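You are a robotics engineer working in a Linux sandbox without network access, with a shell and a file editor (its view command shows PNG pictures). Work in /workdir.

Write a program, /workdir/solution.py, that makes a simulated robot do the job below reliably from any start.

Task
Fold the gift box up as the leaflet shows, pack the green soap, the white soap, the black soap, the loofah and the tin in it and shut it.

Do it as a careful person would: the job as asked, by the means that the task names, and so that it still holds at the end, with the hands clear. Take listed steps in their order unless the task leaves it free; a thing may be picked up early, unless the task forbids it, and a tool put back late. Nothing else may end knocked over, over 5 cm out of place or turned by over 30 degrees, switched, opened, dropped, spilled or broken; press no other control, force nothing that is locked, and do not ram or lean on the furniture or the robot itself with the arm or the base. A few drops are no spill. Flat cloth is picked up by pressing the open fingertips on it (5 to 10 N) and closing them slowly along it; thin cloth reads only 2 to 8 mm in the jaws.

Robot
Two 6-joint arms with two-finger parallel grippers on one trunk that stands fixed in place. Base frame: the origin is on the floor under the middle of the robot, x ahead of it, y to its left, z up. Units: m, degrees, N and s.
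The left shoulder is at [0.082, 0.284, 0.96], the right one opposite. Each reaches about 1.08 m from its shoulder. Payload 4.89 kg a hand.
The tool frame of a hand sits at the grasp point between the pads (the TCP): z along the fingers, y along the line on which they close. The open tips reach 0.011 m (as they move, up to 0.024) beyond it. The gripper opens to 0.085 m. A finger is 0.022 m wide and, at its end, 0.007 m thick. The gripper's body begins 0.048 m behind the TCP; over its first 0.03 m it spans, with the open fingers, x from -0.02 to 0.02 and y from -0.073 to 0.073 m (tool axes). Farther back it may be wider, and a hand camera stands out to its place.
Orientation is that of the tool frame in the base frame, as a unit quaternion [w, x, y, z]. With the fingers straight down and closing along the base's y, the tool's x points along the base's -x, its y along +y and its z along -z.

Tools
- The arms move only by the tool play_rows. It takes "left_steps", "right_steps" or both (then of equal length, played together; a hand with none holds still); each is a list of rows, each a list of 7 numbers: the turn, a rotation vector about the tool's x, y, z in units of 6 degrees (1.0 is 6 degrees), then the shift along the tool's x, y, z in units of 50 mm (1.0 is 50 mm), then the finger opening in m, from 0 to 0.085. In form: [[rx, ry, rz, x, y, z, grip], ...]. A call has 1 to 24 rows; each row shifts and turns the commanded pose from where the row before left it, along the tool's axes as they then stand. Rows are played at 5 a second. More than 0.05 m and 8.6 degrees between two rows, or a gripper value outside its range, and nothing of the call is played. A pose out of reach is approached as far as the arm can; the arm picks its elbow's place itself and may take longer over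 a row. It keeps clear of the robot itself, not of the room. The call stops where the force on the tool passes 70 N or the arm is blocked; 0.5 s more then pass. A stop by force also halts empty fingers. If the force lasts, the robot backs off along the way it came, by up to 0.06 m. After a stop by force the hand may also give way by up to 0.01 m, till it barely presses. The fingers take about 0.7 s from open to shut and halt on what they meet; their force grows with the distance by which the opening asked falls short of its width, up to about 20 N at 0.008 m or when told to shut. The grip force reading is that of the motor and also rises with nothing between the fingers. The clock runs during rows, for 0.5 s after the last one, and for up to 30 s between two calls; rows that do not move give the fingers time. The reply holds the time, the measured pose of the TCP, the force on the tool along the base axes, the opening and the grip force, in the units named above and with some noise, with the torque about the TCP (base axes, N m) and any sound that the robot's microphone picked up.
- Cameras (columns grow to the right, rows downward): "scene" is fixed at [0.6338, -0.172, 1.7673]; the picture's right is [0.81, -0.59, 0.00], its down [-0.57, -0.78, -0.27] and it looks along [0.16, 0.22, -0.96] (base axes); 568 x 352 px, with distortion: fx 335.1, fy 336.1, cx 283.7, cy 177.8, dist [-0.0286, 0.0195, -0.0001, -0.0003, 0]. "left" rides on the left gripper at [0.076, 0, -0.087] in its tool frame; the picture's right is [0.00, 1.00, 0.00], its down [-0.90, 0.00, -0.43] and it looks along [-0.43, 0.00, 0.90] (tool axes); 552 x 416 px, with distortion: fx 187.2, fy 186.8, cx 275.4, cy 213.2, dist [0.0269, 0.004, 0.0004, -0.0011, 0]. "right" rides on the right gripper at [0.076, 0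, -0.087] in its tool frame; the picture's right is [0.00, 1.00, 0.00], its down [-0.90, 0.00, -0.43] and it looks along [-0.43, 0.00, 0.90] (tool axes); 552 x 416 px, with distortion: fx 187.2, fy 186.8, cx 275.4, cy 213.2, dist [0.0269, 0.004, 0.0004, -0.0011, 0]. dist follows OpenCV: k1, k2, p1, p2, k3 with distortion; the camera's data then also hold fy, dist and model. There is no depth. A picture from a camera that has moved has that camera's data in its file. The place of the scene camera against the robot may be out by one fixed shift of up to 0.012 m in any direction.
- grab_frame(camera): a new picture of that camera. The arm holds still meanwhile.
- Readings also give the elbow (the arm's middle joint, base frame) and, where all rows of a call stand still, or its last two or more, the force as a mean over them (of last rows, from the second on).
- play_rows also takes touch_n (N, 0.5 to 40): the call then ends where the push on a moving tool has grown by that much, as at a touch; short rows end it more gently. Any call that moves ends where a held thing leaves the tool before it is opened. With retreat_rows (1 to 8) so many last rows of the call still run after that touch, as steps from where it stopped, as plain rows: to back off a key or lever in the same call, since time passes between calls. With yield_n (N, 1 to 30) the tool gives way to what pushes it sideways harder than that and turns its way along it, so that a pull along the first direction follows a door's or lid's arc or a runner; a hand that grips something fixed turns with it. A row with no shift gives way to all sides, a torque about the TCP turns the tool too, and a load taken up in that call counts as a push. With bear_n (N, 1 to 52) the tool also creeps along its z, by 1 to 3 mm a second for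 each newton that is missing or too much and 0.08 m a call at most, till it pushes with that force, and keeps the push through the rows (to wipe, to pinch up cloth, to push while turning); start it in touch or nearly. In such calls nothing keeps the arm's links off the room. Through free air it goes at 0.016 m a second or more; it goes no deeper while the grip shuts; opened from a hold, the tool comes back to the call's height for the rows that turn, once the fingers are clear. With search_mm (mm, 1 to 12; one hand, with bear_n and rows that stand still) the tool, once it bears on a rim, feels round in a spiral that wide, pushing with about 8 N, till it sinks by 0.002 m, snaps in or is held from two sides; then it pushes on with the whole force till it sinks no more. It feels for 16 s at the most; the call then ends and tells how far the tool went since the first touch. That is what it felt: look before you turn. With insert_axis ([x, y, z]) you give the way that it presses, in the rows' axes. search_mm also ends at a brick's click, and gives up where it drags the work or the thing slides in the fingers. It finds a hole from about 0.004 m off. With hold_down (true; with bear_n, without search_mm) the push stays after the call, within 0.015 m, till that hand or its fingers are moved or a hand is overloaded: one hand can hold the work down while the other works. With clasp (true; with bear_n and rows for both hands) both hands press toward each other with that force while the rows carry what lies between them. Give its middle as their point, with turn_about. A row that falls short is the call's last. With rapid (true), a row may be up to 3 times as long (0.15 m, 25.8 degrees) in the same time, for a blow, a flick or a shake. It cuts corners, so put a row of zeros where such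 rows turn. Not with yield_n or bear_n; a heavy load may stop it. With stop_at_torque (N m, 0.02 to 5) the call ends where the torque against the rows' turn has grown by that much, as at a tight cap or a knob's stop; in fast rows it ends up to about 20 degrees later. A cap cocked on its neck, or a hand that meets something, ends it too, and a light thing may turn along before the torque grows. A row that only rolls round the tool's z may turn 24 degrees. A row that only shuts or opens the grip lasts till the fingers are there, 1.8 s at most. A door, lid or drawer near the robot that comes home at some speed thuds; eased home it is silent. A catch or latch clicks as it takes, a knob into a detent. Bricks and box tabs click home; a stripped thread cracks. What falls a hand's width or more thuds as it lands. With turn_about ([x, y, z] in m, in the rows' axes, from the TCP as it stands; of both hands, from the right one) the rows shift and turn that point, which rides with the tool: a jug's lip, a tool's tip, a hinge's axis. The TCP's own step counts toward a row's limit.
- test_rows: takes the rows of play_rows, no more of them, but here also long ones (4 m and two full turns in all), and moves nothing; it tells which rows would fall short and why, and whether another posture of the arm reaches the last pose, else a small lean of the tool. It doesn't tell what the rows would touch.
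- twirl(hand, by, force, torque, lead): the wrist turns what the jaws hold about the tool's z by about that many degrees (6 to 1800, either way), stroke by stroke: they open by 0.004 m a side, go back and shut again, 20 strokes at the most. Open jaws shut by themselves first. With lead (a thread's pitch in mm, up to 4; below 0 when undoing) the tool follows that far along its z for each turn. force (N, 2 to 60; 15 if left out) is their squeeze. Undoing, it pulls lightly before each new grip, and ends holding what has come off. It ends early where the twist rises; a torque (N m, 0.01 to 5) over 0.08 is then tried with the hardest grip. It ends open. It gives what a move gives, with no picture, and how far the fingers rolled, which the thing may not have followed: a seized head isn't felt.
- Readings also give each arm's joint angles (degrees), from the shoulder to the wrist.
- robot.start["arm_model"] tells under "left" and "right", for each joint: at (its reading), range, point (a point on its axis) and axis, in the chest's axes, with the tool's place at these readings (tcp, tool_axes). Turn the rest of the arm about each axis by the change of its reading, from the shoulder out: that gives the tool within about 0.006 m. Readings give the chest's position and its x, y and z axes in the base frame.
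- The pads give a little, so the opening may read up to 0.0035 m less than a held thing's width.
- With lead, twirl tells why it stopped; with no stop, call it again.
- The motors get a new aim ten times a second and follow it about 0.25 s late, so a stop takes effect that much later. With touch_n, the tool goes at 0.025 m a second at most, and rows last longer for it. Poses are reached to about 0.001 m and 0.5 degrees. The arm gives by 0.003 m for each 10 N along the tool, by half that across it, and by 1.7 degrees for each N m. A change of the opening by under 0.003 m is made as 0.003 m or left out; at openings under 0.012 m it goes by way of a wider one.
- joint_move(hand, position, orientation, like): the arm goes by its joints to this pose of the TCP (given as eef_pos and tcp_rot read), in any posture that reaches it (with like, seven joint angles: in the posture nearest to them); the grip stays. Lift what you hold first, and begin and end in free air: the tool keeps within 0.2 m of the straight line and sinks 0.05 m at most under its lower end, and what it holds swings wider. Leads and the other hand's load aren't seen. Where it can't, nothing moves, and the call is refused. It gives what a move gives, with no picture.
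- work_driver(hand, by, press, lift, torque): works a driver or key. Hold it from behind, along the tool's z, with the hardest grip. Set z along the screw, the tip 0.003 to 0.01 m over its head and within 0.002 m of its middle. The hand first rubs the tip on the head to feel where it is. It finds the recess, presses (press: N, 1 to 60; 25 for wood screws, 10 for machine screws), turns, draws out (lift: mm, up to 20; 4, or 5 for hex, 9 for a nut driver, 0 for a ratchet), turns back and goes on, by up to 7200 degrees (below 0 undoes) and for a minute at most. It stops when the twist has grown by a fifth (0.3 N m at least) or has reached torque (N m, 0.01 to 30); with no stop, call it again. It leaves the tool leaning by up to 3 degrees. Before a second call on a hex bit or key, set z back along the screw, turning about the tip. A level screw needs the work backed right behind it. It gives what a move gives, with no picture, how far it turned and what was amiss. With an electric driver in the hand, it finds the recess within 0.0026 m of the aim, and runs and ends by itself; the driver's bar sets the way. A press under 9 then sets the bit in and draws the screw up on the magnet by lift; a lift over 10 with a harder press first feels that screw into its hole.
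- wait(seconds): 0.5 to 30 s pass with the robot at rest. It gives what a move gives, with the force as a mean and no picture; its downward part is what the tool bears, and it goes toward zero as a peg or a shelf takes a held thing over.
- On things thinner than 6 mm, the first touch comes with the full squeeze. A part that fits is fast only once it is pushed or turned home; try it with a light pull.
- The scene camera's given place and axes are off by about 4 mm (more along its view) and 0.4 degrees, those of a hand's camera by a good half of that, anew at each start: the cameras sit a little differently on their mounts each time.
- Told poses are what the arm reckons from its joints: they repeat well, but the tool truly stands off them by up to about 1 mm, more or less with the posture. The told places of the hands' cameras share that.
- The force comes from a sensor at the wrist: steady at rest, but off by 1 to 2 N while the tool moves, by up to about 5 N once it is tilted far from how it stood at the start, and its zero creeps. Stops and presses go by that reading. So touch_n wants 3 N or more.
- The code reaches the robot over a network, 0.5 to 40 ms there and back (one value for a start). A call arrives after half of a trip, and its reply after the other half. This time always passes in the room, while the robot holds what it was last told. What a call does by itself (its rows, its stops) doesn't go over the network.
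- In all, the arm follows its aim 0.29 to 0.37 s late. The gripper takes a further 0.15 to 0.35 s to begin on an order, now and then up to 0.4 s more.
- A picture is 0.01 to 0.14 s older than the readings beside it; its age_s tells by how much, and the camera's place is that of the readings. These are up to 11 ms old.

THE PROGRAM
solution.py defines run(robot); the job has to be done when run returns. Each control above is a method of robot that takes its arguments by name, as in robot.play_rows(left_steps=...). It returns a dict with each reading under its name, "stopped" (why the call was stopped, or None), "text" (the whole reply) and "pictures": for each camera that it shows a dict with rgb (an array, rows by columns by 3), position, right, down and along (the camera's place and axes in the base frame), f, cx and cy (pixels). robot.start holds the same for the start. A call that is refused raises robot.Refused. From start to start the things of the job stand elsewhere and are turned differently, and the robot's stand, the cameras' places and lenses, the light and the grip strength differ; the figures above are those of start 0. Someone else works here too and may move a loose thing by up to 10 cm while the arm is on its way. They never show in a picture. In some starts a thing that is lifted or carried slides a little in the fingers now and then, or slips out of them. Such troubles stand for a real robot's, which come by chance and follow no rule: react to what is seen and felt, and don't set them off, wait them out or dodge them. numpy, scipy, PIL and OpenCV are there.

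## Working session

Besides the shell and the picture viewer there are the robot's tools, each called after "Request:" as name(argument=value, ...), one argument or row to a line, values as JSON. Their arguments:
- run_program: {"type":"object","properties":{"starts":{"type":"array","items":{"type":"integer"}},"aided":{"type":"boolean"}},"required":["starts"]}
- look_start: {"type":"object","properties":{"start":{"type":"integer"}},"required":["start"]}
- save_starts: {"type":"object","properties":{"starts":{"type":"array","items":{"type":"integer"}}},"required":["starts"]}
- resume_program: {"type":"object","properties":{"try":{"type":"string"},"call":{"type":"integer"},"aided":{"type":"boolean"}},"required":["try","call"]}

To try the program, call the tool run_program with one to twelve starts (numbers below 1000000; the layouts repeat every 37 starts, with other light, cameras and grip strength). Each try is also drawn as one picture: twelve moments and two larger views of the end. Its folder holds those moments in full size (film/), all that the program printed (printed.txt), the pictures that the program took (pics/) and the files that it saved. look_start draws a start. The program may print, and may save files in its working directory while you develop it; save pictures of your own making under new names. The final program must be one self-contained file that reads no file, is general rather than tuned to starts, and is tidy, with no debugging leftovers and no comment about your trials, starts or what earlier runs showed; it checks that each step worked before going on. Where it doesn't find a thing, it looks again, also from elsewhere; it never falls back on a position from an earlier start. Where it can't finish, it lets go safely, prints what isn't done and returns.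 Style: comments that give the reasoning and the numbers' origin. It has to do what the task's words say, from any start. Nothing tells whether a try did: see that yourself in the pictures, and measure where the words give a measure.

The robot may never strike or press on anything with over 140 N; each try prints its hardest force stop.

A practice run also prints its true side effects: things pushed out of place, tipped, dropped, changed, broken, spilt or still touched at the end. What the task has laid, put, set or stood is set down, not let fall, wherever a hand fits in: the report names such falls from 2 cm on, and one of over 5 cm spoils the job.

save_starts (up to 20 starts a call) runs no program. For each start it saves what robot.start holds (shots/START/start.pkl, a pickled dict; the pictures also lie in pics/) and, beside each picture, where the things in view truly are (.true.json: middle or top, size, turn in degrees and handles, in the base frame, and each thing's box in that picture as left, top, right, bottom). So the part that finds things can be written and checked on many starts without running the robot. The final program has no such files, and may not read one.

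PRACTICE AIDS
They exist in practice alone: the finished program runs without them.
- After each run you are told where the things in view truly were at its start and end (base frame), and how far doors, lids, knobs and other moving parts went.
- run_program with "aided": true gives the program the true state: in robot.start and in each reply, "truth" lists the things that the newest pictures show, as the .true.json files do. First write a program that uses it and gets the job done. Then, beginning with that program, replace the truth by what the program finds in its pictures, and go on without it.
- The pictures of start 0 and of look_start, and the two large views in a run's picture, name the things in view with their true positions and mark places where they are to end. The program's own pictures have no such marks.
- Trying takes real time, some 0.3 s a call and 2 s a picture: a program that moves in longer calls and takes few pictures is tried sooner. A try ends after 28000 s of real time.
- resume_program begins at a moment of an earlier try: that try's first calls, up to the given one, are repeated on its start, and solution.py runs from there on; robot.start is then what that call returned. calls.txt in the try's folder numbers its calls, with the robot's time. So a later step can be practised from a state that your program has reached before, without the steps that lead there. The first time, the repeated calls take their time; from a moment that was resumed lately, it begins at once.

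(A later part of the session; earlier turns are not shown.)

```bash
cd /workdir && ls && wc -l src/*.py && cat src/a.py src/c.py
```

```text
B
L
LL
M
__pycache__
cam.py
dev
pics
rect.py
runs
shots
solution.py
src
start0
tab.py
  111 src/a.py
  318 src/b.py
  129 src/c.py
  102 src/d.py
   50 src/dev.py
  296 src/e.py
   10 src/run.py
 1016 total
"""Fold the flat gift box as its leaflet shows, pack the five goods into it and shut it.

Lengths are in mm and angles in degrees; metres appear only at the robot's interface.
The box frame lies on the table under the middle of the box floor: u runs along the long
walls, away from the robot, v toward the front wall and z upward.
"""
import re
from collections import namedtuple

import cv2
import numpy as np
from scipy.optimize import least_squares, minimize
from scipy.spatial.transform import Rotation

HANDS = ('left', 'right')
U, V, UP = np.eye(3)


class Trouble(Exception):
    """A step did not work, so the job cannot go on."""


def turn(axis, angle):
    return Rotation.from_rotvec(np.radians(angle) * np.asarray(axis, float)).as_matrix()


def cos_sin(angle):
    return np.cos(np.radians(angle)), np.sin(np.radians(angle))


def unit(vector):
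    return vector / np.linalg.norm(vector, axis=-1, keepdims=True)


# ---------------------------------------------------------------------------- the box

# The die-cut, measured from pictures of the flat blank. Each panel hangs on its parent by a
# crease through `hinge`; `out` points from that crease to the panel's free edge.
Panel = namedtuple('Panel', 'parent hinge out outline')
CARD = 3.0          # thickness; the creases turn about the card's mid-plane
HALF_U, HALF_V = 96.6, 71.6     # the creases round the box floor
WALL = 45.0         # from a wall's crease to its top
EAR_V, EAR_TOP = 68.3, HALF_U + WALL
LID_V, LID = -HALF_V - WALL, 133.0
FLAP_V, WING_U = LID_V - LID, 92.0
SIDES = {'near': -1, 'far': 1}


def die_cut():
    def across(parent, v, out, *half):
        return Panel(parent, (0, v), (0, out), list(half) + [(-u, w) for u, w in half[::-1]])

    panels = {
        'floor': across(None, 0, 1, (HALF_U, -HALF_V), (HALF_U, HALF_V)),
        'front wall': across('floor', HALF_V, 1, (HALF_U, HALF_V), (HALF_U, 116.5)),
        'wall top': across('front wall', 116.5, 1, (94, 116.5), (94, 123.3)),
        'inner wall': across('wall top', 123.3, 1, (94, 123.3), (91, 166.3), (69, 166.3),
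                             (68, 169), (36, 169), (35, 166.3)),
        'back wall': across('floor', -HALF_V, -1, (HALF_U, -HALF_V), (HALF_U, LID_V)),
        'lid': across('back wall', LID_V, -1, (WING_U, LID_V), (WING_U, FLAP_V)),
        'flap': across('lid', FLAP_V, -1, (87.5, FLAP_V), (75.5, -286.2))}
    for side, sign in SIDES.items():
        def beside(parent, hinge, out, *outline):
            return Panel(parent, hinge, out, [(sign * u, v) for u, v in outline])

        wall = side + ' side'
        panels[wall] = beside('floor', (sign * HALF_U, 0), (sign, 0), (HALF_U, -EAR_V),
                              (EAR_TOP, -EAR_V), (EAR_TOP, EAR_V), (HALF_U, EAR_V))
        for end, way, tip in (('front', 1, 126.7), ('back', -1, 120.5)):
            panels[f'{side} {end} ear'] = beside(
                wall, (0, way * EAR_V), (0, way), (98.6, way * EAR_V), (139.7, way * EAR_V),
                (139.7, way * (tip - 20)), (129.5, way * tip), (98.6, way * tip))
        panels[side + ' wing'] = beside('lid', (sign * WING_U, 0), (sign, 0), *[
            (WING_U + r, LID_V - s) for s, r in
            ((6, 0), (10, 11), (14, 16), (20, 21.7), (30, 28.6), (45, 36.7), (112, 37), (126, 0))])
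    return panels


PANELS = die_cut()


def fold(angles):
    """Each panel's (turn, shift) from the flat blank to the box frame, at these crease angles."""
    placed = {'floor': (np.eye(3), np.zeros(3))}
    for name, (parent, hinge, out, _) in list(PANELS.items())[1:]:
        axes, shift = placed[parent]
        bend = turn((out[1], -out[0], 0), angles.get(name, 0))
        pivot = np.array([*hinge, CARD / 2])
        placed[name] = axes @ bend, axes @ (pivot - bend @ pivot) + shift
    return placed


class Box:
    """Where the box stands and how far each of its creases is folded."""

    def __init__(self, origin, yaw, angles=()):
        self.origin, self.yaw = np.array(origin, float), yaw
        self.axes = turn(UP, yaw)
        self.angles = dict(angles)

    def world(self, points):
        return np.asarray(points, float) @ self.axes.T + self.origin

    def local(self, points):
        return (np.asarray(points, float) - self.origin) @ self.axes

    def slabs(self):
        """Per panel, the outline of its two faces in the base frame."""
        return {name: self.world(np.array(
            [[(*corner, z) for corner in PANELS[name].outline] for z in (0, CARD)]) @ axes.T + shift)
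            for name, (axes, shift) in fold(self.angles).items()}


# ---------------------------------------------------------------------------- moving

Pose = namedtuple('Pose', 'place axes grip')
DOWN = np.diag([-1.0, 1.0, -1.0])
OPEN = 85.0
TIP_CORNERS = np.array([[x, y, 0] for x in (-11, 11) for y in (-4, 4)], float)


def tool(yaw=0, lean_u=0, lean_v=0):
    """Fingers down and closing along v, then turned by `yaw`, with the wrist leant to u and v."""
    return turn(U, -lean_v) @ turn(V, lean_u) @ turn(UP, yaw) @ DOWN


def aimed(along, camera_side):
    """The tool's axes with the fingers along one direction and the camera toward another."""
    z = unit(along)
    x = unit(camera_side - z * (camera_side @ z))
    return np.column_stack([x, np.cross(z, x), z])


def tip_reach(grip):
    """How far the tips stand beyond the TCP: the fingers swing on 57.5 mm links, from the
    data sheet's 11 mm when open to its 24 mm when shut."""
    return np.sqrt(57.5 ** 2 - (grip / 2 - 5.7) ** 2) - 33


def tips_at(point, axes, grip=0, finger=0):
    """The pose with the fingertips at `point`. With `finger` +1 or -1 it is the inner edge of
    that one fingertip instead of the middle between the two."""
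    return Pose(point - axes @ [0, finger * grip / 2, tip_reach(grip)], axes, grip)


class Arms:
    """Both arms, led through absolute poses; keeps the commanded poses that rows start from."""

    def __init__(self, robot):
        self.robot, self.reading = robot, dict(robot.start)
        self.aim = {hand: self.pose(hand) for hand in HANDS}
        self.clicks = 0

    def pose(self, hand):
        w, x, y, z = self.reading[hand + '_tcp_rot']
        return Pose(1000 * np.array(self.reading[hand + '_eef_pos']),
                    Rotation.from_quat([x, y, z, w]).as_matrix(),
                    np.clip(1000 * self.reading[hand + '_grip_width'], 0, OPEN))

    def tip(self, hand):
        place, axes, grip = self.pose(hand)
        return place + axes[:, 2] * tip_reach(grip)

    def force(self, hand):
        return np.array(self.reading[hand + '_contact_force'])

    def resume(self, hand):
        """Go on from where the hand is: after a stop or a press that is its commanded pose."""
        self.aim[hand] = self.pose(hand)._replace(grip=self.aim[hand].grip)

    def call(self, control, **arguments):
        try:
            reply = getattr(self.robot, control)(**arguments)
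        except self.robot.Refused as refusal:
            raise Trouble(f'the robot refused a move: {refusal}') from refusal
        self.reading.update(reply)
        self.clicks += sum(line.count('click') for line in reply['text'].splitlines() if 'heard' in line)
        return reply

    def wait(self, seconds):
        return self.call('wait', seconds=seconds)

    def trace(self, ways, step):
        """The ways cut into poses one row apart, both hands reaching each waypoint together."""
        path, last = [], {hand: self.aim[hand] for hand in ways}
        for index in range(max(map(len, ways.values()))):
            goal = {hand: way[min(index, len(way) - 1)] for hand, way in ways.items()}
            spin = {hand: Rotation.from_matrix(last[hand].axes.T @ goal[hand].axes).as_rotvec(True)
                    for hand in ways}
            count = int(np.ceil(max([1] + [np.linalg.norm(spin[hand]) / 8 for hand in ways] + [
                np.linalg.norm(goal[hand].place - last[hand].place) / step for hand in ways]) - 1e-6))
            path += [{hand: Pose(last[hand].place + part * (goal[hand].place - last[hand].place),
                                 last[hand].axes @ turn(spin[hand], part), goal[hand].grip)
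                      for hand in ways} for part in np.arange(1, count + 1) / count]
            last = goal
        return path

    def row(self, hand, pose):
        last, self.aim[hand] = self.aim[hand], pose
        spin = Rotation.from_matrix(last.axes.T @ pose.axes).as_rotvec(True)
        return [float(x) for x in (*spin / 6, *(pose.place - last.place) @ last.axes / 50, pose.grip / 1000)]

    def play(self, ways, step=40, rest=0, carrying=False, **options):
        """Lead the hands through their ways. Returns whether they got to the end: a touch that
        was asked for, or the loss of a carried thing, ends the way early."""
        path = self.trace(ways, step)
        path += path[-1:] * rest
        while path:
            rows, path = path[:24], path[24:]
            reply = self.call('play_rows', **options, **{
                hand + '_steps': [self.row(hand, poses[hand]) for poses in rows] for hand in ways})
            if reply['stopped'] or 'bear_n' in options:
                for hand in ways:
                    self.resume(hand)
            if 'out of reach' in reply['text']:
                raise Trouble('a pose was out of reach')
            if not reply['stopped']:
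                continue
            if 'left the tool' in reply['text']:
                if carrying:
                    return False
                # Card that slides off a finger is reported like a lost load; nothing is lost.
                left = rows[int(re.search(r'in row (\d+)', reply['text'])[1]):] + path or rows[-1:]
                path = self.trace({hand: [poses[hand] for poses in left] for hand in ways}, step)
            elif 'touch_n' in options and 'as much as was asked' in reply['text']:
                return False
            else:
                raise Trouble(f"a move was stopped: {reply['stopped']}")
        return True

    def go(self, hand, *poses, **options):
        return self.play({hand: poses}, **options)

    def shift(self, hand, by, **options):
        return self.go(hand, self.aim[hand]._replace(place=self.aim[hand].place + by), **options)

    def grip(self, hand, opening, **options):
        """Set the jaws where the hand stands; returns the opening that they reach."""
        self.go(hand, self.aim[hand]._replace(grip=opening), **options)
        return self.pose(hand).grip
```

```bash
cd /workdir && cat src/b.py
```

```text
# ---------------------------------------------------------------------------- seeing

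class View:
    """A picture with its camera. `mount` is the error of the camera's stated place: a shift
    and a small turn in the camera's own axes, shared by all views of that camera."""

    def __init__(self, picture, camera, mount):
        self.camera, self.mount = camera, mount
        self.place = 1000 * np.array(picture['position'])
        self.axes = np.array([picture['right'], picture['down'], picture['along']])
        self.focal = np.array([picture['f'], picture.get('fy', picture['f'])])
        self.centre = np.array([picture['cx'], picture['cy']])
        self.lens = picture.get('dist', [0] * 5)
        self.rgb = picture['rgb'].astype(np.float32)
        red, _, blue = cv2.split(cv2.GaussianBlur(self.rgb, (0, 0), 0.6))
        # Warmth sets brown card apart from the bluish table and the grey floor, in shade too.
        self.warmth = (red - blue) / (red + blue + 20)
        self.light = (red + blue) / np.percentile(red + blue, 75)

    def project(self, points, mount=None):
        mount = self.mount if mount is None else mount
        seen = (points - self.place) @ self.axes.T - mount[:3]
        seen = seen + np.cross(np.radians(mount[3:]), seen)
        x, y = (seen[..., i] / np.maximum(seen[..., 2], 1) for i in (0, 1))
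        k1, k2, p1, p2, k3 = self.lens
        r = np.minimum(x * x + y * y, 4)        # the lens model holds only within the picture
        radial = 1 + r * (k1 + r * (k2 + r * k3))
        bent = (x * radial + 2 * p1 * x * y + p2 * (r + 2 * x * x),
                y * radial + 2 * p2 * x * y + p1 * (r + 2 * y * y))
        return np.stack(bent, -1) * self.focal + self.centre


def sample(image, pixels):
    """The image at a 2-D array of (column, row); zero outside."""
    return cv2.remap(image, pixels.astype(np.float32), None, cv2.INTER_LINEAR)


def grid(x_range, y_range, z, pitch):
    x, y = np.meshgrid(np.arange(*x_range, pitch), np.arange(*y_range, pitch))
    return np.stack([x, y, np.full(x.shape, z)], -1).astype(float)


def paint(shape, polygons):
    mask = np.zeros(shape[:2], np.uint8)
    for polygon in polygons:
        cv2.fillPoly(mask, [np.round(16 * polygon.clip(-3000, 3000)).astype(np.int32)], 1, shift=4)
    return mask


WORKSPACE = (540, 1100), (-620, 620)
DARK = 0.33         # the grippers are darker than this share of a picture's bright parts


def search_blank(view, table_z):
    """The flat blank's rough place: the turn and shift at which its outline covers most card
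    while a rim round it covers most table. Also gives the share of them that agrees."""
    pitch = 4
    ground = grid(*WORKSPACE, table_z, pitch)
    pixels = view.project(ground)
    warmth, lit = sample(view.warmth, pixels), sample(view.light, pixels) > DARK
    if lit.mean() < 0.1:
        return None, 0
    table = np.percentile(warmth[lit], 20)
    card = (np.clip((warmth - table - 0.17) / 0.05, -1, 1) * lit).astype(np.float32)
    best, middle = (-1, None), 80
    for yaw in range(-180, 180, 3):
        inside = paint((2 * middle + 1,) * 2, [slab[1, :, :2] / pitch + middle
                                               for slab in Box((0, 0, 0), yaw).slabs().values()])
        rim = cv2.dilate(inside, np.ones((9, 9), np.uint8)) - inside
        template = (0.6 * inside / inside.sum() - 0.4 * rim / rim.sum()).astype(np.float32)
        score = cv2.filter2D(card, -1, template, borderType=cv2.BORDER_CONSTANT)
        if score.max() > best[0]:
            best = score.max(), Box(ground[np.unravel_index(score.argmax(), score.shape)], yaw)
    return best[1], best[0]


def rim_samples():
    """Points every 5 mm along all panels' edges: panel index, place and direction when flat."""
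    rows = []
    for index, panel in enumerate(PANELS.values()):
        corners = np.array([(*corner, 0.0) for corner in panel.outline])
        for a, b in zip(corners, np.roll(corners, -1, 0)):
            count = int(np.linalg.norm(b - a) / 5)
            rows += [(index, a + (b - a) * (i + 1) / (count + 1), unit(b - a)) for i in range(count)]
    return [np.array(column) for column in zip(*rows)]


RIM_PANEL, RIM_POINT, RIM_ALONG = rim_samples()
Marks = namedtuple('Marks', 'panel point pixel normal found')


def carry(box, panel, points):
    """Points of the flat blank, each on its panel, in the base frame."""
    axes, shifts = (np.array(part)[panel] for part in zip(*fold(box.angles).values()))
    return box.world(np.einsum('nij,nj->ni', axes, points) + shifts)


def outline_marks(view, box, reach):
    """Where the view shows the box's outline, sought within `reach` pixels of the model's."""
    faces = [view.project(slab) for slab in box.slabs().values()]
    covered = paint(view.rgb.shape, [face for pair in faces for face in pair]).astype(np.float32)
    covered = cv2.morphologyEx(covered, cv2.MORPH_CLOSE, np.ones((5, 5), np.uint8))
    under, over, ahead = (view.project(carry(box, RIM_PANEL, RIM_POINT + offset))
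                          for offset in (0, CARD * UP, RIM_ALONG))
    normal = unit(ahead - under + 1e-9) @ [[0, 1], [-1, 0]]
    middle = (under + over) / 2
    beside = sample(covered, middle[:, None] + normal[:, None] * np.array([[4.0], [-4.0]]))
    normal[beside[:, 0] > beside[:, 1]] *= -1
    # Of a cut edge's two rims, the one that lies farther out in the picture is the outline.
    upper = (np.sum((over - under) * normal, 1) > 0)[:, None]
    pixel, point = np.where(upper, over, under), RIM_POINT + upper * CARD * UP

    def profile(image, offsets):
        return sample(image, pixel[:, None] + normal[:, None] * np.array(offsets, float)[:, None])

    height, width = covered.shape
    usable = ((profile(covered, [1.8, 3, 5]).max(1) < 0.5) & (profile(covered, [-3])[:, 0] > 0.5)
              & (profile(view.light, [3, 5]).min(1) > DARK)
              & (pixel > 8).all(1) & (pixel < [width - 8, height - 8]).all(1))
    offsets = np.arange(-reach, reach + 0.1, 0.25)
    drop = profile(view.warmth, offsets - 1.25) - profile(view.warmth, offsets + 1.25)
    drop[profile(view.light, offsets + 3) < DARK] = 0
    # The edge is the middle of the strongest drop in warmth, the nearer of two like ones.
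    peak = (drop * (1 - 0.3 * np.abs(offsets) / reach)).argmax(1)
    height = drop[np.arange(len(peak)), peak]
    weight = np.maximum(drop - 0.6 * height[:, None], 0) * (np.abs(offsets - offsets[peak, None]) < 2)
    offset = weight @ offsets / (weight.sum(1) + 1e-9)
    found = (height > 0.07) & (np.abs(offsets[peak]) < reach - 0.3)
    return Marks(*(part[usable] for part in
                   (RIM_PANEL, point, pixel + normal * offset[:, None], normal, found)))


def fit_box(views, box, loose=None, calibrate=False, height=0.01, reaches=(14, 8, 4, 3)):
    """The box that best fits the outline in the views, and per panel how many outline points
    were looked for and how many of them lie within 1.2 pixels of it.

    `loose` gives the creases to fit with their doubt in degrees, `height` the doubt in the
    table's height. With `calibrate` the cameras' mounts are fitted too."""
    loose = loose or {}
    mounts = {view.camera: view.mount for view in views} if calibrate else {}
    # The mounts' doubts are those of the robot's data sheet.
    doubt = np.array([50, 50, height, 20, *loose.values()] + [
        scale * part for camera in mounts for scale in [1 if camera == 'scene' else 0.55]
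        for part in [8 if camera == 'scene' else 4] * 3 + [0.4] * 3])
    prior = np.array([*box.origin, box.yaw, *(box.angles.get(name, 0) for name in loose)]
                     + [0] * 6 * len(mounts))

    def unpack(state):
        values = prior + state * doubt
        angles = {**box.angles, **dict(zip(loose, values[4:]))}
        return Box(values[:3], values[3], angles), dict(zip(mounts, values[4 + len(loose):].reshape(-1, 6)))

    def misses(state):
        trial, errors = unpack(state)
        points = np.split(carry(trial, np.concatenate([m.panel for m in marks]), np.concatenate(
            [m.point for m in marks])), np.cumsum([len(m.panel) for m in marks])[:-1])
        return np.concatenate([
            np.sum((view.project(part, errors.get(view.camera)) - m.pixel) * m.normal, 1)
            for view, m, part in zip(views, marks, points)])

    state = np.concatenate([np.zeros(4 + len(loose)), *mounts.values()])
    state[4 + len(loose):] /= doubt[4 + len(loose):]
    for reach in reaches:
        marks = [outline_marks(view, unpack(state)[0], reach) for view in views]
        found, scale = np.concatenate([m.found for m in marks]), reach / 8
        # arcsinh caps the pull of marks that caught some other edge.
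        state = least_squares(lambda s: np.concatenate(
            [0.6 * np.arcsinh(misses(s)[found] / scale), s]), state, max_nfev=8).x
        for camera, error in unpack(state)[1].items():
            mounts[camera][:] = error
    panel = np.concatenate([m.panel for m in marks])
    agrees = found & (np.abs(misses(state)) < 1.2)
    return unpack(state)[0], {name: (np.sum(panel == i), np.sum(agrees[panel == i]))
                              for i, name in enumerate(PANELS)}


def share(support, *names):
    """The share of the outline points of these panels (or of all) that the pictures bear out."""
    sought, agreeing = np.sum([support[name] for name in names or support], 0)
    return agreeing / max(sought, 8)


def find_table_edge(views, table_z):
    """The table's near edge as (x at y = 0, slope): in each strip along x, the first place
    where the warmer floor gives way to the table. Only a camera above the table sees the
    edge's top, so other views are left out."""
    pitch, points = 0.5, []
    ground = grid((WORKSPACE[0][0], 800), (-450, 450), table_z, pitch)[::20]
    for view in views:
        pixels = view.project(ground)
        warmth, lit = sample(view.warmth, pixels), sample(view.light, pixels) > DARK
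        table = np.percentile(view.warmth[view.light > 2 * DARK], 15)
        for strip, tone, seen in zip(ground, warmth, lit):
            drop = tone[:-12] - tone[12:]
            start = np.argmax((drop > 0.06) & (tone[12:] < table + 0.04))
            if start < 12 or not seen[start - 12:start + 60].all() or tone[start - 12] > table + 0.27:
                continue
            rise = np.maximum(drop[start:start + 20] - 0.6 * drop[start:start + 20].max(), 0)
            x = strip[start + 6, 0] + pitch * np.average(np.arange(len(rise)), weights=rise + 1e-9)
            if x < view.place[0] - 10:
                points.append((x, strip[0, 1]))
    if len(points) < 30:
        return None
    x, y = np.array(points).T
    line = least_squares(lambda p: p[0] + p[1] * y - x, [np.median(x), 0], loss='cauchy').x
    return line if np.sum(np.abs(line[0] + line[1] * y - x) < 2) >= 25 else None


def ear_angle(views, box, name):
    """An ear stands in front of other card, so it has no outline; but its faces are darker
    than the flat card round it. Gives the angle at which they stand out most."""
    angles, contrast = np.arange(-40, 125, 3), []
    for angle in angles:
        slab = Box(box.origin, box.yaw, {**box.angles, name: angle}).slabs()[name]
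        total = 0
        for view in views:
            inside = paint(view.rgb.shape, view.project(slab))
            rim = cv2.dilate(inside, np.ones((7, 7), np.uint8)) > inside
            if inside.any():
                total += np.log(view.light[rim].mean() / view.light[inside > 0].mean())
        contrast.append(total)
    return angles[np.argmax(contrast)]


# The goods' sizes, and weights on log red, green and blue that make each one's mark stand out:
# a soap's two ends beside its paper band, the loofah's three holes, the tin's white lid.
Good = namedtuple('Good', 'length width tone')
GOODS = {'green soap': Good(56, 40, (-0.5, 1, -0.5)), 'white soap': Good(56, 40, (-0.4, 0, 1.2)),
         'black soap': Good(56, 40, (-0.3, -0.3, 0)), 'loofah': Good(46, 46, (-0.3, -0.3, 0)),
         'tin': Good(39, 39, (-0.4, 0, 1.2))}
GOOD_HEIGHT = 18
Found = namedtuple('Found', 'top yaw match')


def beyond(name, points):
    """How far points, in a good's own axes, lie outside its outline (negative: inside)."""
    length, width, _ = GOODS[name]
    if length == width:
        return np.linalg.norm(points[..., :2], axis=-1) - width / 2
    over = np.abs(points[..., :2]) - [length / 2, width / 2]
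    return np.linalg.norm(np.maximum(over, 0), axis=-1) + np.minimum(over.max(-1), 0)


def marking(name, points):
    """A good's top face as a pattern: 1 on its mark, -1 round the mark, 0 farther off."""
    outside = beyond(name, points)
    if name == 'loofah':
        holes = [points[..., :2] - 10 * np.array(cos_sin(angle)) for angle in (0, 120, 240)]
        return np.where(np.linalg.norm(holes, axis=-1).min(0) < 6.2, 1, -1) * (outside < -1)
    mark = (outside < -0.4) & ((np.abs(points[..., 0]) > 12.4) | (name == 'tin'))
    return np.where(mark, 1, -1) * (outside < 6)


def tone_image(view, name):
    return np.log(cv2.GaussianBlur(view.rgb, (0, 0), 0.6) + 12) @ np.float32(GOODS[name].tone)


def in_sight(view, pixels):
    """Whether pixels lie in the picture and, for a hand's camera, clear of its open fingers."""
    inside = (pixels > 0).all(-1) & (pixels < np.array(view.rgb.shape[1::-1]) - 1).all(-1)
    if view.camera == 'scene':
        return inside
    x, y = np.moveaxis((pixels - view.centre) / view.focal, -1, 0)
    return inside & ((y < 0.1) | ((np.abs(x) < 0.24) & (y < 0.55)))


FLAT_TONE = 0.09    # tones that vary less than this are grain or shade, and match nothing


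def search_good(view, name, centre, radius):
    """The place within `radius` of `centre` at which the view looks most like the good's top."""
    pitch, margin = 1.5, 36
    ground = grid(*((c - radius - margin, c + radius + margin) for c in centre[:2]), centre[2], pitch)
    pixels = view.project(ground)
    tone, seen = sample(tone_image(view, name), pixels), in_sight(view, pixels).astype(np.float32)
    near = np.linalg.norm(ground - centre, axis=-1) <= radius
    stencil, best = grid(*[(-margin, margin + 0.1)] * 2, 0, pitch), Found(centre, 0, -1)
    for yaw in range(0, {'tin': 1, 'loofah': 120}.get(name, 180), 10):
        pattern = marking(name, stencil @ turn(UP, yaw))
        # Correlation, with the mark and its surround given equal weight.
        weight = np.float32(sum((pattern == part) / np.sum(pattern == part) for part in (1, -1)) / 2)
        mean, square, step, cover = (cv2.filter2D(image, -1, np.float32(kernel)) for image, kernel in (
            (tone, weight), (tone * tone, weight), (tone, weight * pattern), (seen, weight)))
        match = step / np.sqrt(np.maximum(square - mean * mean, 0) + FLAT_TONE ** 2) * (near & (cover > 0.97))
        if match.max() > best.match:
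            best = Found(ground[np.unravel_index(match.argmax(), match.shape)], yaw, match.max())
    return best


def fit_good(views, name, found):
    """Refine a find; two views from different places also give the height of its top."""
    spots = grid((-36, 36.1), (-36, 36.1), 0, 1.2).reshape(-1, 3)
    pattern, parts = marking(name, spots), []
    for view in views:
        # The good's own side hides the ground on the camera's side of it.
        ray = (found.top - view.place) @ turn(UP, found.yaw)
        hidden = (beyond(name, spots) > -0.4) & np.any(
            [beyond(name, spots - ray / ray[2] * depth) < 1 for depth in (GOOD_HEIGHT / 2, GOOD_HEIGHT)], 0)
        used = (pattern != 0) & ~(hidden & (np.linalg.norm(ray[:2]) > 15))
        weight = sum((pattern[used] == part) / np.sum(pattern[used] == part) for part in (1, -1)) / 2
        parts.append((view, tone_image(view, name), spots[used], pattern[used], weight))

    def match(state):
        scores = []
        for view, image, points, signs, weight in parts:
            tone = sample(image, view.project(state[:3] + points @ turn(UP, state[3]).T)[None])[0]
            tone = tone - weight @ tone
            scores.append(weight @ (tone * signs) / np.sqrt(weight @ tone ** 2 + FLAT_TONE ** 2))
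        return np.mean(scores)

    start, free = np.array([*found.top, found.yaw]), np.diag([2, 2, 4, 4])
    free = free if len(views) > 1 else free[[0, 1, 3]]
    best = minimize(lambda x: -match(start + x @ free), np.zeros(len(free)), method='Nelder-Mead', options={
        'initial_simplex': np.eye(len(free) + 1, len(free), -1), 'xatol': 0.05, 'fatol': 1e-3})
    state = start + best.x @ free
    return Found(state[:3], state[3], -best.fun)
```

```bash
cd /workdir && cat src/d.py src/e.py
```

```text
# ---------------------------------------------------------------------------- the job

TABLE_GUESS = 740.0     # a usual table height, for the first picture; it is then measured
SIDE_OF = {'left': 1, 'right': -1}


class Bench:
    """The means that all steps share: finding the box, holding it and pushing its panels."""

    def __init__(self, robot):
        self.arms = Arms(robot)
        self.go = self.arms.go
        self.mounts = {camera: np.zeros(6) for camera in ('scene', *HANDS)}
        self.box = self.edge = self.support = None

    def view(self, camera):
        picture = self.arms.call('grab_frame', camera=camera)['pictures'][camera]
        return View(picture, camera, self.mounts[camera])

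    def at(self, point, axes, grip=0, finger=0):
        """As `tips_at`, with the point and the axes in the box frame."""
        return tips_at(self.box.world(point), self.box.axes @ axes, grip, finger)

    def tip(self, hand, finger=0):
        """Where the fingertips, or one of them, are in the box frame."""
        pose = self.arms.pose(hand)._replace(grip=self.arms.aim[hand].grip)
        return self.box.local(pose.place + pose.axes @ [0, finger * pose.grip / 2, tip_reach(pose.grip)])

    def peg(self, axes, point, normal, gap=0):
        """Shut fingertips that touch, from the side `normal`, the card whose middle holds `point`."""
        corners, normal = TIP_CORNERS @ axes.T, np.asarray(normal, float)
        depth = corners @ normal
        # A soft minimum lets the contact pass smoothly from one corner of the tips to the next.
        contact = np.average(corners, 0, np.exp(-depth / 1.5))
        contact += normal * (depth.min() - contact @ normal)
        return self.at(point + normal * (CARD / 2 + gap) - contact, axes)

    def push(self, axes, panel, spot, angles, gap=0):
        """Shut fingertips on a panel's outer face, at `spot` of the blank folded by `angles`."""
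        turned, shift = fold(angles)[panel]
        return self.peg(axes, turned @ [*spot, CARD / 2] + shift, -turned[:, 2], gap)

    def pin(self, hand, point, axes):
        """Hold the box down with shut fingertips; 30 N outlast the creases' pull and twist."""
        u, v, z = point
        self.go(hand, *(self.at([u, v, z + height], axes) for height in (75, 13, 2.5)), rest=1)
        self.go(hand, self.arms.aim[hand], rest=7, bear_n=30, hold_down=True,
                insert_axis=[float(x) for x in -UP @ self.arms.aim[hand].axes])
        if abs(self.tip(hand)[2] - z) > 7:
            raise Trouble('the holding finger did not land on the box')

    def unpin(self, hand, by=(0, 0, 70)):
        self.arms.resume(hand)
        self.arms.shift(hand, self.box.axes @ by, step=20, rest=3)
        self.arms.resume(hand)

    def lookout(self, hand):
        """A hand's place for looking: beside the box, and on the right clear of the raised lid."""
        side, (x, y, z) = SIDE_OF[hand], self.box.origin
        aside, above = (190, 240) if hand == 'right' and 'back wall' in self.box.angles else (150, 160)
        return tips_at([min(x + 10, 770), y + side * aside, z + above], tool(0, 5, 15 * side), OPEN)

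    def look(self):
        self.arms.play({hand: [self.lookout(hand)] for hand in HANDS}, rest=2)
        return [self.view(hand) for hand in HANDS]

    def survey(self, expected=None):
        """Look at the box from both sides and refit its place and its creases. Those just
        folded, given with the angles expected, are free to be anywhere near them."""
        expected = expected or {}
        self.box.angles.update(expected)
        loose = {name: 10 if name in expected else 0.7 for name in self.box.angles}
        self.box, self.support = fit_box(self.look(), self.box, loose)

    def find_blank(self):
        """Find the blank, the table's height and edge, and the hand cameras' true places."""
        rough, agreement = search_blank(self.view('scene'), TABLE_GUESS)
        # Rolling a wrist moves its camera's error round but not the blank, which tells them apart.
        middle, views = rough.world([0, -60, 0]), []
        middle[0] = min(middle[0] - 30, 790)      # within both arms' reach
        for yaw, height in ((0, 200), (90, 130), (-70, 150), (0, 110)):
            self.arms.play({hand: [tips_at(middle + [0, 170 * side, height], tool(-side * yaw, 0, 12 * side), OPEN)]
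                            for hand, side in SIDE_OF.items()}, rest=2)
            views += [self.view(hand) for hand in HANDS]
        rough, _ = fit_box(views[:2], rough, reaches=(24, 14, 8))
        self.box, _ = fit_box(views, rough, calibrate=True, height=20)
        self.arms.play({'left': [self.at([-10, 190, 130], tool(0, -10, 12))],
                        'right': [self.at([-30, -60, height], tool()) for height in (40, 14)]})
        if self.go('right', self.at([-30, -60, -8], tool()), touch_n=5, step=2):
            raise Trouble('the table was not where it was seen')
        self.box.origin[2] = self.arms.tip('right')[2] + 0.3 - CARD     # the pads give 0.3 mm
        self.arms.shift('right', 40 * UP)
        self.box, self.support = fit_box(views, self.box, calibrate=True)
        self.edge = find_table_edge(views, self.box.origin[2])

    def by_edge(self, inset):
        """A box square to the table's edge, its middle this far in, between the two arms."""
        x, slope = self.edge
        yaw = -np.degrees(np.arctan(slope))
        return Box([x - 60 * slope, -60, self.box.origin[2]] + turn(UP, yaw) @ U * inset, yaw)


# A crease springs back to about 0.586 of the angle at which it was held for some seconds,
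# so a panel that is to stand at 90 degrees is first held at over 150.
STANDING = {'near side': 90, 'far side': 90}
OVERHANG_INSET = 60     # leaves 36 mm of the walls beyond the table's edge, for a finger beneath


class Folder(Bench):
    """Steps 2 to 7 of the leaflet."""

    def drag(self, goal):
        """Slide the blank under two pressed fingertips, which fix its turn as well as its place."""
        start = self.box

        def pressed(height):
            return {'left': [self.at([-10, 90, height], tool(0, -15, 10))],
                    'right': [self.at([-10, -170, height], tool(0, -15, -10))]}

        self.arms.play(pressed(110))
        self.arms.play(pressed(20), rest=3)
        self.arms.play(pressed(0), step=8, rest=1)      # 3 mm of the arms' give make 10 N
        ways = {hand: [] for hand in HANDS}
        for part in np.linspace(0, 1, 13)[1:]:
            self.box = Box(start.origin + part * (goal.origin - start.origin),
                           start.yaw + part * (goal.yaw - start.yaw))
            for hand in HANDS:
                ways[hand] += pressed(0)[hand]
        self.arms.play(ways)
        self.arms.play(pressed(12), step=10)

    def bring_to_edge(self):
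        """A flat panel offers no hold, so the blank is slid partly over the table's edge."""
        goal, gain = self.by_edge(OVERHANG_INSET), 1.08
        for _ in range(7):
            start = self.box
            miss, twist = goal.origin - start.origin, goal.yaw - start.yaw
            if abs(miss @ goal.axes[:, 0]) < 3 and np.linalg.norm(miss) < 15 and abs(twist) < 1:
                return
            # The card creeps under the pads, so they go farther by the share lost last time.
            self.drag(Box(start.origin + gain * miss, start.yaw + gain * twist))
            self.box = Box(goal.origin, goal.yaw)
            self.survey()
            got = (self.box.origin - start.origin) @ miss / (miss @ miss)
            if np.linalg.norm(miss) > 15:
                gain = np.clip(gain / max(got, 0.1), 1, 1.7)
        raise Trouble('the blank could not be brought to the table edge')

    def fold_far_side(self):
        """This side lies flat on the table: one pad presses against its cut edge and lifts it
        by friction, till the crease has taken enough set for the pad to get behind it."""
        def finger(r, z):
            return self.at([HALF_U + r, -5, z], tool(90, 5, 0), 60, finger=-1)

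        def behind(angle):
            c, s = cos_sin(angle)
            return finger(39 * c + 1.5 * s, 1.5 + 39 * s - 1.5 * c)

        self.pin('left', [-40, 20, CARD], tool(0, -20, 25))
        self.go('right', finger(52, 90), finger(52, 20), finger(52, 4), rest=1)
        missed = self.go('right', finger(52, -6), touch_n=3, step=1.5)
        low = self.tip('right', -1)[2]
        if missed or self.go('right', finger(36, low), touch_n=4, step=1.5):
            raise Trouble("the far side's edge was not felt")
        rim = self.tip('right', -1)[0] - HALF_U

        def rubbing(angle, squeeze=8):
            c, s = cos_sin(angle)
            return finger(rim - WALL + (WALL - squeeze) * c, low + (WALL - squeeze) * s)

        def hooking(angle):
            c, s = cos_sin(angle)
            return finger(rim - 5 - WALL * (1 - c), WALL * s - 8)

        self.go('right', *map(rubbing, (0, 0, 8, 16, 24, 33, 40)))
        self.go('right', rubbing(24, 4), rubbing(14, -3), finger(rim + 6, 2))
        self.go('right', *map(hooking, (12, 20, 28, 36, 44)),
                finger(22, 30), finger(16, 32), finger(10, 33), finger(0, 34))
        self.go('right', *map(behind, (105, 120, 130, 145, 165)))
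        self.arms.wait(8)
        self.go('right', *map(behind, (140, 120, 100)), finger(10, 38), finger(22, 40), finger(22, 90),
                self.lookout('right'))
        self.unpin('left')

    def fold_near_side(self):
        """This side overhangs the table, so the fingertips take it from below."""
        def on_side(angle, r=37, gap=0):
            axes = tool(90, np.interp(angle, [60, 160], [-50, -20]), 0)
            return self.push(axes, 'near side', (-HALF_U - r, -20), {'near side': angle}, gap)

        axes = tool(90, -50, 0)
        self.pin('left', [45, 45, CARD], tool(0, -10, 30))
        self.go('right', self.at([-130, -120, 130], tool(60, -30, 0)), self.at([-175, -20, 90], axes),
                self.at([-175, -20, -24], axes), self.at([-132, -20, -24], axes))
        self.go('right', *map(on_side, np.linspace(0, 163, 13)))
        self.arms.wait(8)
        self.go('right', *map(on_side, (140, 120, 95)), on_side(75, 38, 8), self.at([-135, -20, 90], axes),
                self.at([-130, -110, 110], tool()), self.lookout('right'))
        self.unpin('left')

    def fold_ear(self, hand, side, end):
        """Sweep an ear round, touching it low down, where that loads the side's crease least."""
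        name, way = f'{side} {end} ear', 1 if end == 'front' else -1

        def on_ear(angle, z=14, gap=0):
            axes = tool(0, 0, 18 * way * max(cos_sin(angle)[1], 0))
            spot = SIDES[side] * (HALF_U + z - CARD / 2), way * (EAR_V + 40)
            return self.push(axes, name, spot, {**STANDING, name: angle}, gap)

        self.go(hand, on_ear(-30, 85, 18), on_ear(-30, 14, 18), *map(on_ear, np.linspace(-30, 152, 15)))
        self.arms.wait(5)
        self.go(hand, *map(on_ear, np.linspace(152, 75, 5)[1:]), on_ear(70, 14, 3), on_ear(70, 80, 3))

    def right_side(self, side):
        """Folding its ears leans a side outward; a push just past upright sets it back."""
        def on_side(angle, z, gap=0):
            point = SIDES[side] * (HALF_U + 33 * cos_sin(angle)[0]), 40, z
            return self.peg(tool(0, 0, 8), point, SIDES[side] * U, gap)

        self.go('left', on_side(90, 80, 20), on_side(90, 34, 20), on_side(93, 34), on_side(93, 34),
                on_side(90, 34, 12), on_side(90, 80, 12))

    def fold_back_ears(self):
        self.pin('left', [45, 45, CARD], tool(0, -10, 30))
        for side in SIDES:
            self.fold_ear('right', side, 'back')
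        self.go('right', self.lookout('right'))
        self.unpin('left')

    def fold_front_ears(self):
        self.pin('right', [0, -35, CARD], tool(0, -10, -30))
        for side in ('far', 'near'):
            self.fold_ear('left', side, 'front')
            self.right_side(side)
        self.go('left', self.lookout('left'))
        self.unpin('right')

    def raise_front_wall(self):
        """Lift the front wall by its overhanging end and roll the inner wall over the ears."""
        axes = tool(0, -68, 0)

        def under(angle, u=-76, gap=0):
            return self.push(axes, 'front wall', (u, HALF_V + 78), {'front wall': angle}, gap)

        def over(angle, gap=0):
            # The wall top's two creases give together, so the pivot wanders from one to the other.
            c, s = cos_sin(angle)
            pivot = [-70, *(np.interp(angle, [90, 180], ends) for ends in ([70, 65], [50, 46.5]))]
            return self.peg(tool(0, np.interp(angle, [95, 190], [-68, -22]), 0),
                            pivot + 32 * (c * V + s * UP), s * V - c * UP, gap)

        self.go('left', self.at([-140, 150, 90], axes), under(0, -125, 12), under(0, gap=12))
        self.go('left', *map(under, range(0, 91, 10)))
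        self.go('left', *map(over, (105, 120, 135, 150, 165, 180, 195, 210, 225, 235)))
        self.arms.wait(5)
        self.go('left', over(210), over(180), over(150, 2), over(125, 8), over(100, 12),
                self.at([-76, 100, 120], tool(0, -40, 0)))

    def seat_inner_wall(self):
        """Straddle the two walls and pinch them together. The tabs stall on the floor on their
        way in, so the pinch is low and lifts as it shuts. Returns whether they got there."""
        def outer(v, z, lean=0, grip=40):
            return self.at([0, v, z], tool(0, 0, lean), grip, finger=1)

        face = HALF_V + CARD / 2 + 0.4
        self.go('left', outer(150, 110, 55), outer(140, 52, 55), outer(110, 30, 55))
        for v, z, lean in ((92, 33, 52), (face, 34, 45), (face, 34, 30), (face, 34, 15), (face, 33, 2),
                           (face, 24, 0), (face, 16, 0)):
            self.go('left', outer(v, z, lean))
        self.go('left', *(outer(face, z, 0, grip) for z, grip in ((14, 36), (11, 32), (8, 28), (5, 24))), rest=3)
        self.arms.grip('left', 0)
        for inward, lift in [(1, 2)] * 4 + [(2, 1), (0.5, 1.5), (0, 1.5), (0, 1.5)]:
            self.arms.shift('left', self.box.axes @ [0, inward, lift], rest=2)
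            seated = self.arms.pose('left').grip < 10.5     # three layers of card
            if seated:
                break
        self.arms.grip('left', 40)
        self.unpin('left', (0, 0, 80))
        return seated

    def press_tabs(self, u):
        """Press the wall top down; 12 mm of the arm's give make the 25 N that the tabs need."""
        def top(z):
            return self.at([u, 66, z], tool(0, 0, 8))

        self.go('left', top(90), top(56), rest=2)
        self.go('left', top(36), step=3, rest=6)
        self.go('left', top(90))

    def fold_front_wall(self):
        self.pin('right', [0, -35, CARD], tool(0, -10, -30))
        self.raise_front_wall()
        self.arms.clicks = 0
        if not any(self.seat_inner_wall() for _ in range(3)):
            raise Trouble('the inner wall would not go in')
        for u in (0, -52, 52):
            self.press_tabs(u)
            if self.arms.clicks >= 2:
                break
        else:
            raise Trouble("the inner wall's two tabs did not click home")
        self.go('left', self.lookout('left'))
        self.unpin('right')

    def fold_back_wall(self):
        """The ears stop this wall upright, so it springs half way back till the lid holds it."""
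        axes = tool(0, -64, 0)

        def under(angle, u=-78, gap=0):
            return self.push(axes, 'back wall', (u, -HALF_V - 40), {'back wall': angle}, gap)

        self.pin('left', [0, 5, CARD], tool(0, -10, 12))
        self.go('right', self.at([-100, -130, 120], tool(0, -30, 0)), self.at([-140, -112, 60], axes),
                under(0, -135, 14), under(0, gap=14))
        self.go('right', *map(under, [*range(0, 81, 10), 88]))
        self.arms.wait(5)
        self.go('right', under(80), under(65), under(50, gap=3), under(40, gap=5), under(40, -140, 5),
                self.at([-190, -150, 200], tool(0, -40, -15)), self.at([-60, -200, 240], tool(0, -10, -15)))
        self.unpin('left')

    def lid_axes(self, angles=None):
        """The lid's crease, its direction from there and its inner face's normal."""
        turned, shift = fold(angles or self.box.angles)['lid']
        return turned @ [0, LID_V, CARD / 2] + shift, -turned[:, 1], turned[:, 2]

    def pinch_card(self, pose, what):
        """Shut the right jaws on a panel, by way of 20 mm so that they meet it gently."""
        self.go('right', pose._replace(grip=20))
        if not 1.5 < self.arms.grip('right', 0) < 6:
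            raise Trouble(f'the jaws missed the {what}')

    def fold_wing(self, side):
        """A push would turn the whole box, so the jaws grip the wing and twist it. They swivel
        outward on it as it comes over, which keeps their knuckles off the lid."""
        crease, along, normal = self.lid_axes()
        sign = SIDES[side]

        def on_wing(angle, grip=0, back=0, swivel=None):
            c, s = cos_sin(angle)
            out = sign * c * U + s * normal
            c, s = cos_sin(np.interp(angle, [25, 100], [15, 52]) if swivel is None else swivel)
            fingers = -(c * along + s * out)
            point = crease + sign * WING_U * U + 104 * along + 29.5 * out + (6 - back) * fingers
            return self.at(point, aimed(fingers, -sign * out), CARD)._replace(grip=grip)

        self.go('right', on_wing(0, OPEN, 90, 0), on_wing(0, OPEN, 40, 0), on_wing(0, OPEN, -6), rest=1)
        self.pinch_card(on_wing(0), side + ' wing')
        self.go('right', *map(on_wing, [*range(10, 141, 10), 147, 153]))
        self.arms.wait(6)
        self.go('right', *(on_wing(angle, swivel=52) for angle in (137, 121, 105, 90)))
        self.arms.grip('right', 25)
        self.go('right', on_wing(90, 25, 60, 52), on_wing(70, 50, 100, 30), on_wing(40, OPEN, 110, 10),
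                on_wing(0, OPEN, 110, 0), self.at([0, -250, 260], tool(0, 0, -35), OPEN))

    def fold_wings(self):
        self.pin('left', [0, 5, CARD], tool(0, -10, 12))
        for side in SIDES:
            self.fold_wing(side)
        self.unpin('left')

    def hold_front_wall(self):
        """Hold the box by its wall top, leaning far out so that the lid and right hand get by."""
        self.pin('left', [0, 66.5, 48], tool(0, -5, 55))

    def fold_flap(self):
        """The flap is left short of square: its spring against the wall keeps the lid shut."""
        crease, along, normal = self.lid_axes()

        def on_flap(angle, grip=0, back=0):
            c, s = cos_sin(angle)
            out = c * along + s * normal
            return self.at(crease + LID * along + (13 + back) * out, aimed(-out, -U), CARD)._replace(grip=grip)

        self.hold_front_wall()
        self.go('right', on_flap(0, OPEN, 70), on_flap(0, OPEN, 30), on_flap(0, OPEN, -4), rest=1)
        self.pinch_card(on_flap(0), 'flap')
        self.go('right', *map(on_flap, np.linspace(0, 115, 14)[1:]))
        self.arms.wait(5)
        self.go('right', *map(on_flap, np.linspace(115, 68, 5)[1:]))
        self.arms.grip('right', 25)
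        self.go('right', on_flap(68, 25, 50), self.lookout('right'))
        self.unpin('left', (0, 20, 50))

    def slide_onto_table(self):
        """Take the box by its front wall and stand it wholly on the table."""
        def on_wall(z, grip):
            return self.at([0, 68.2, z], tool(), grip)

        self.go('left', on_wall(90, 40), on_wall(28, 40))
        if not 6 < self.arms.grip('left', 4) < 13:
            raise Trouble('the jaws missed the front wall')
        goal = self.by_edge(HALF_U + 25)
        self.box = Box(goal.origin, goal.yaw, self.box.angles)
        self.go('left', on_wall(28, 4), step=12)
        self.arms.grip('left', 40)
        self.go('left', on_wall(90, 40))
```

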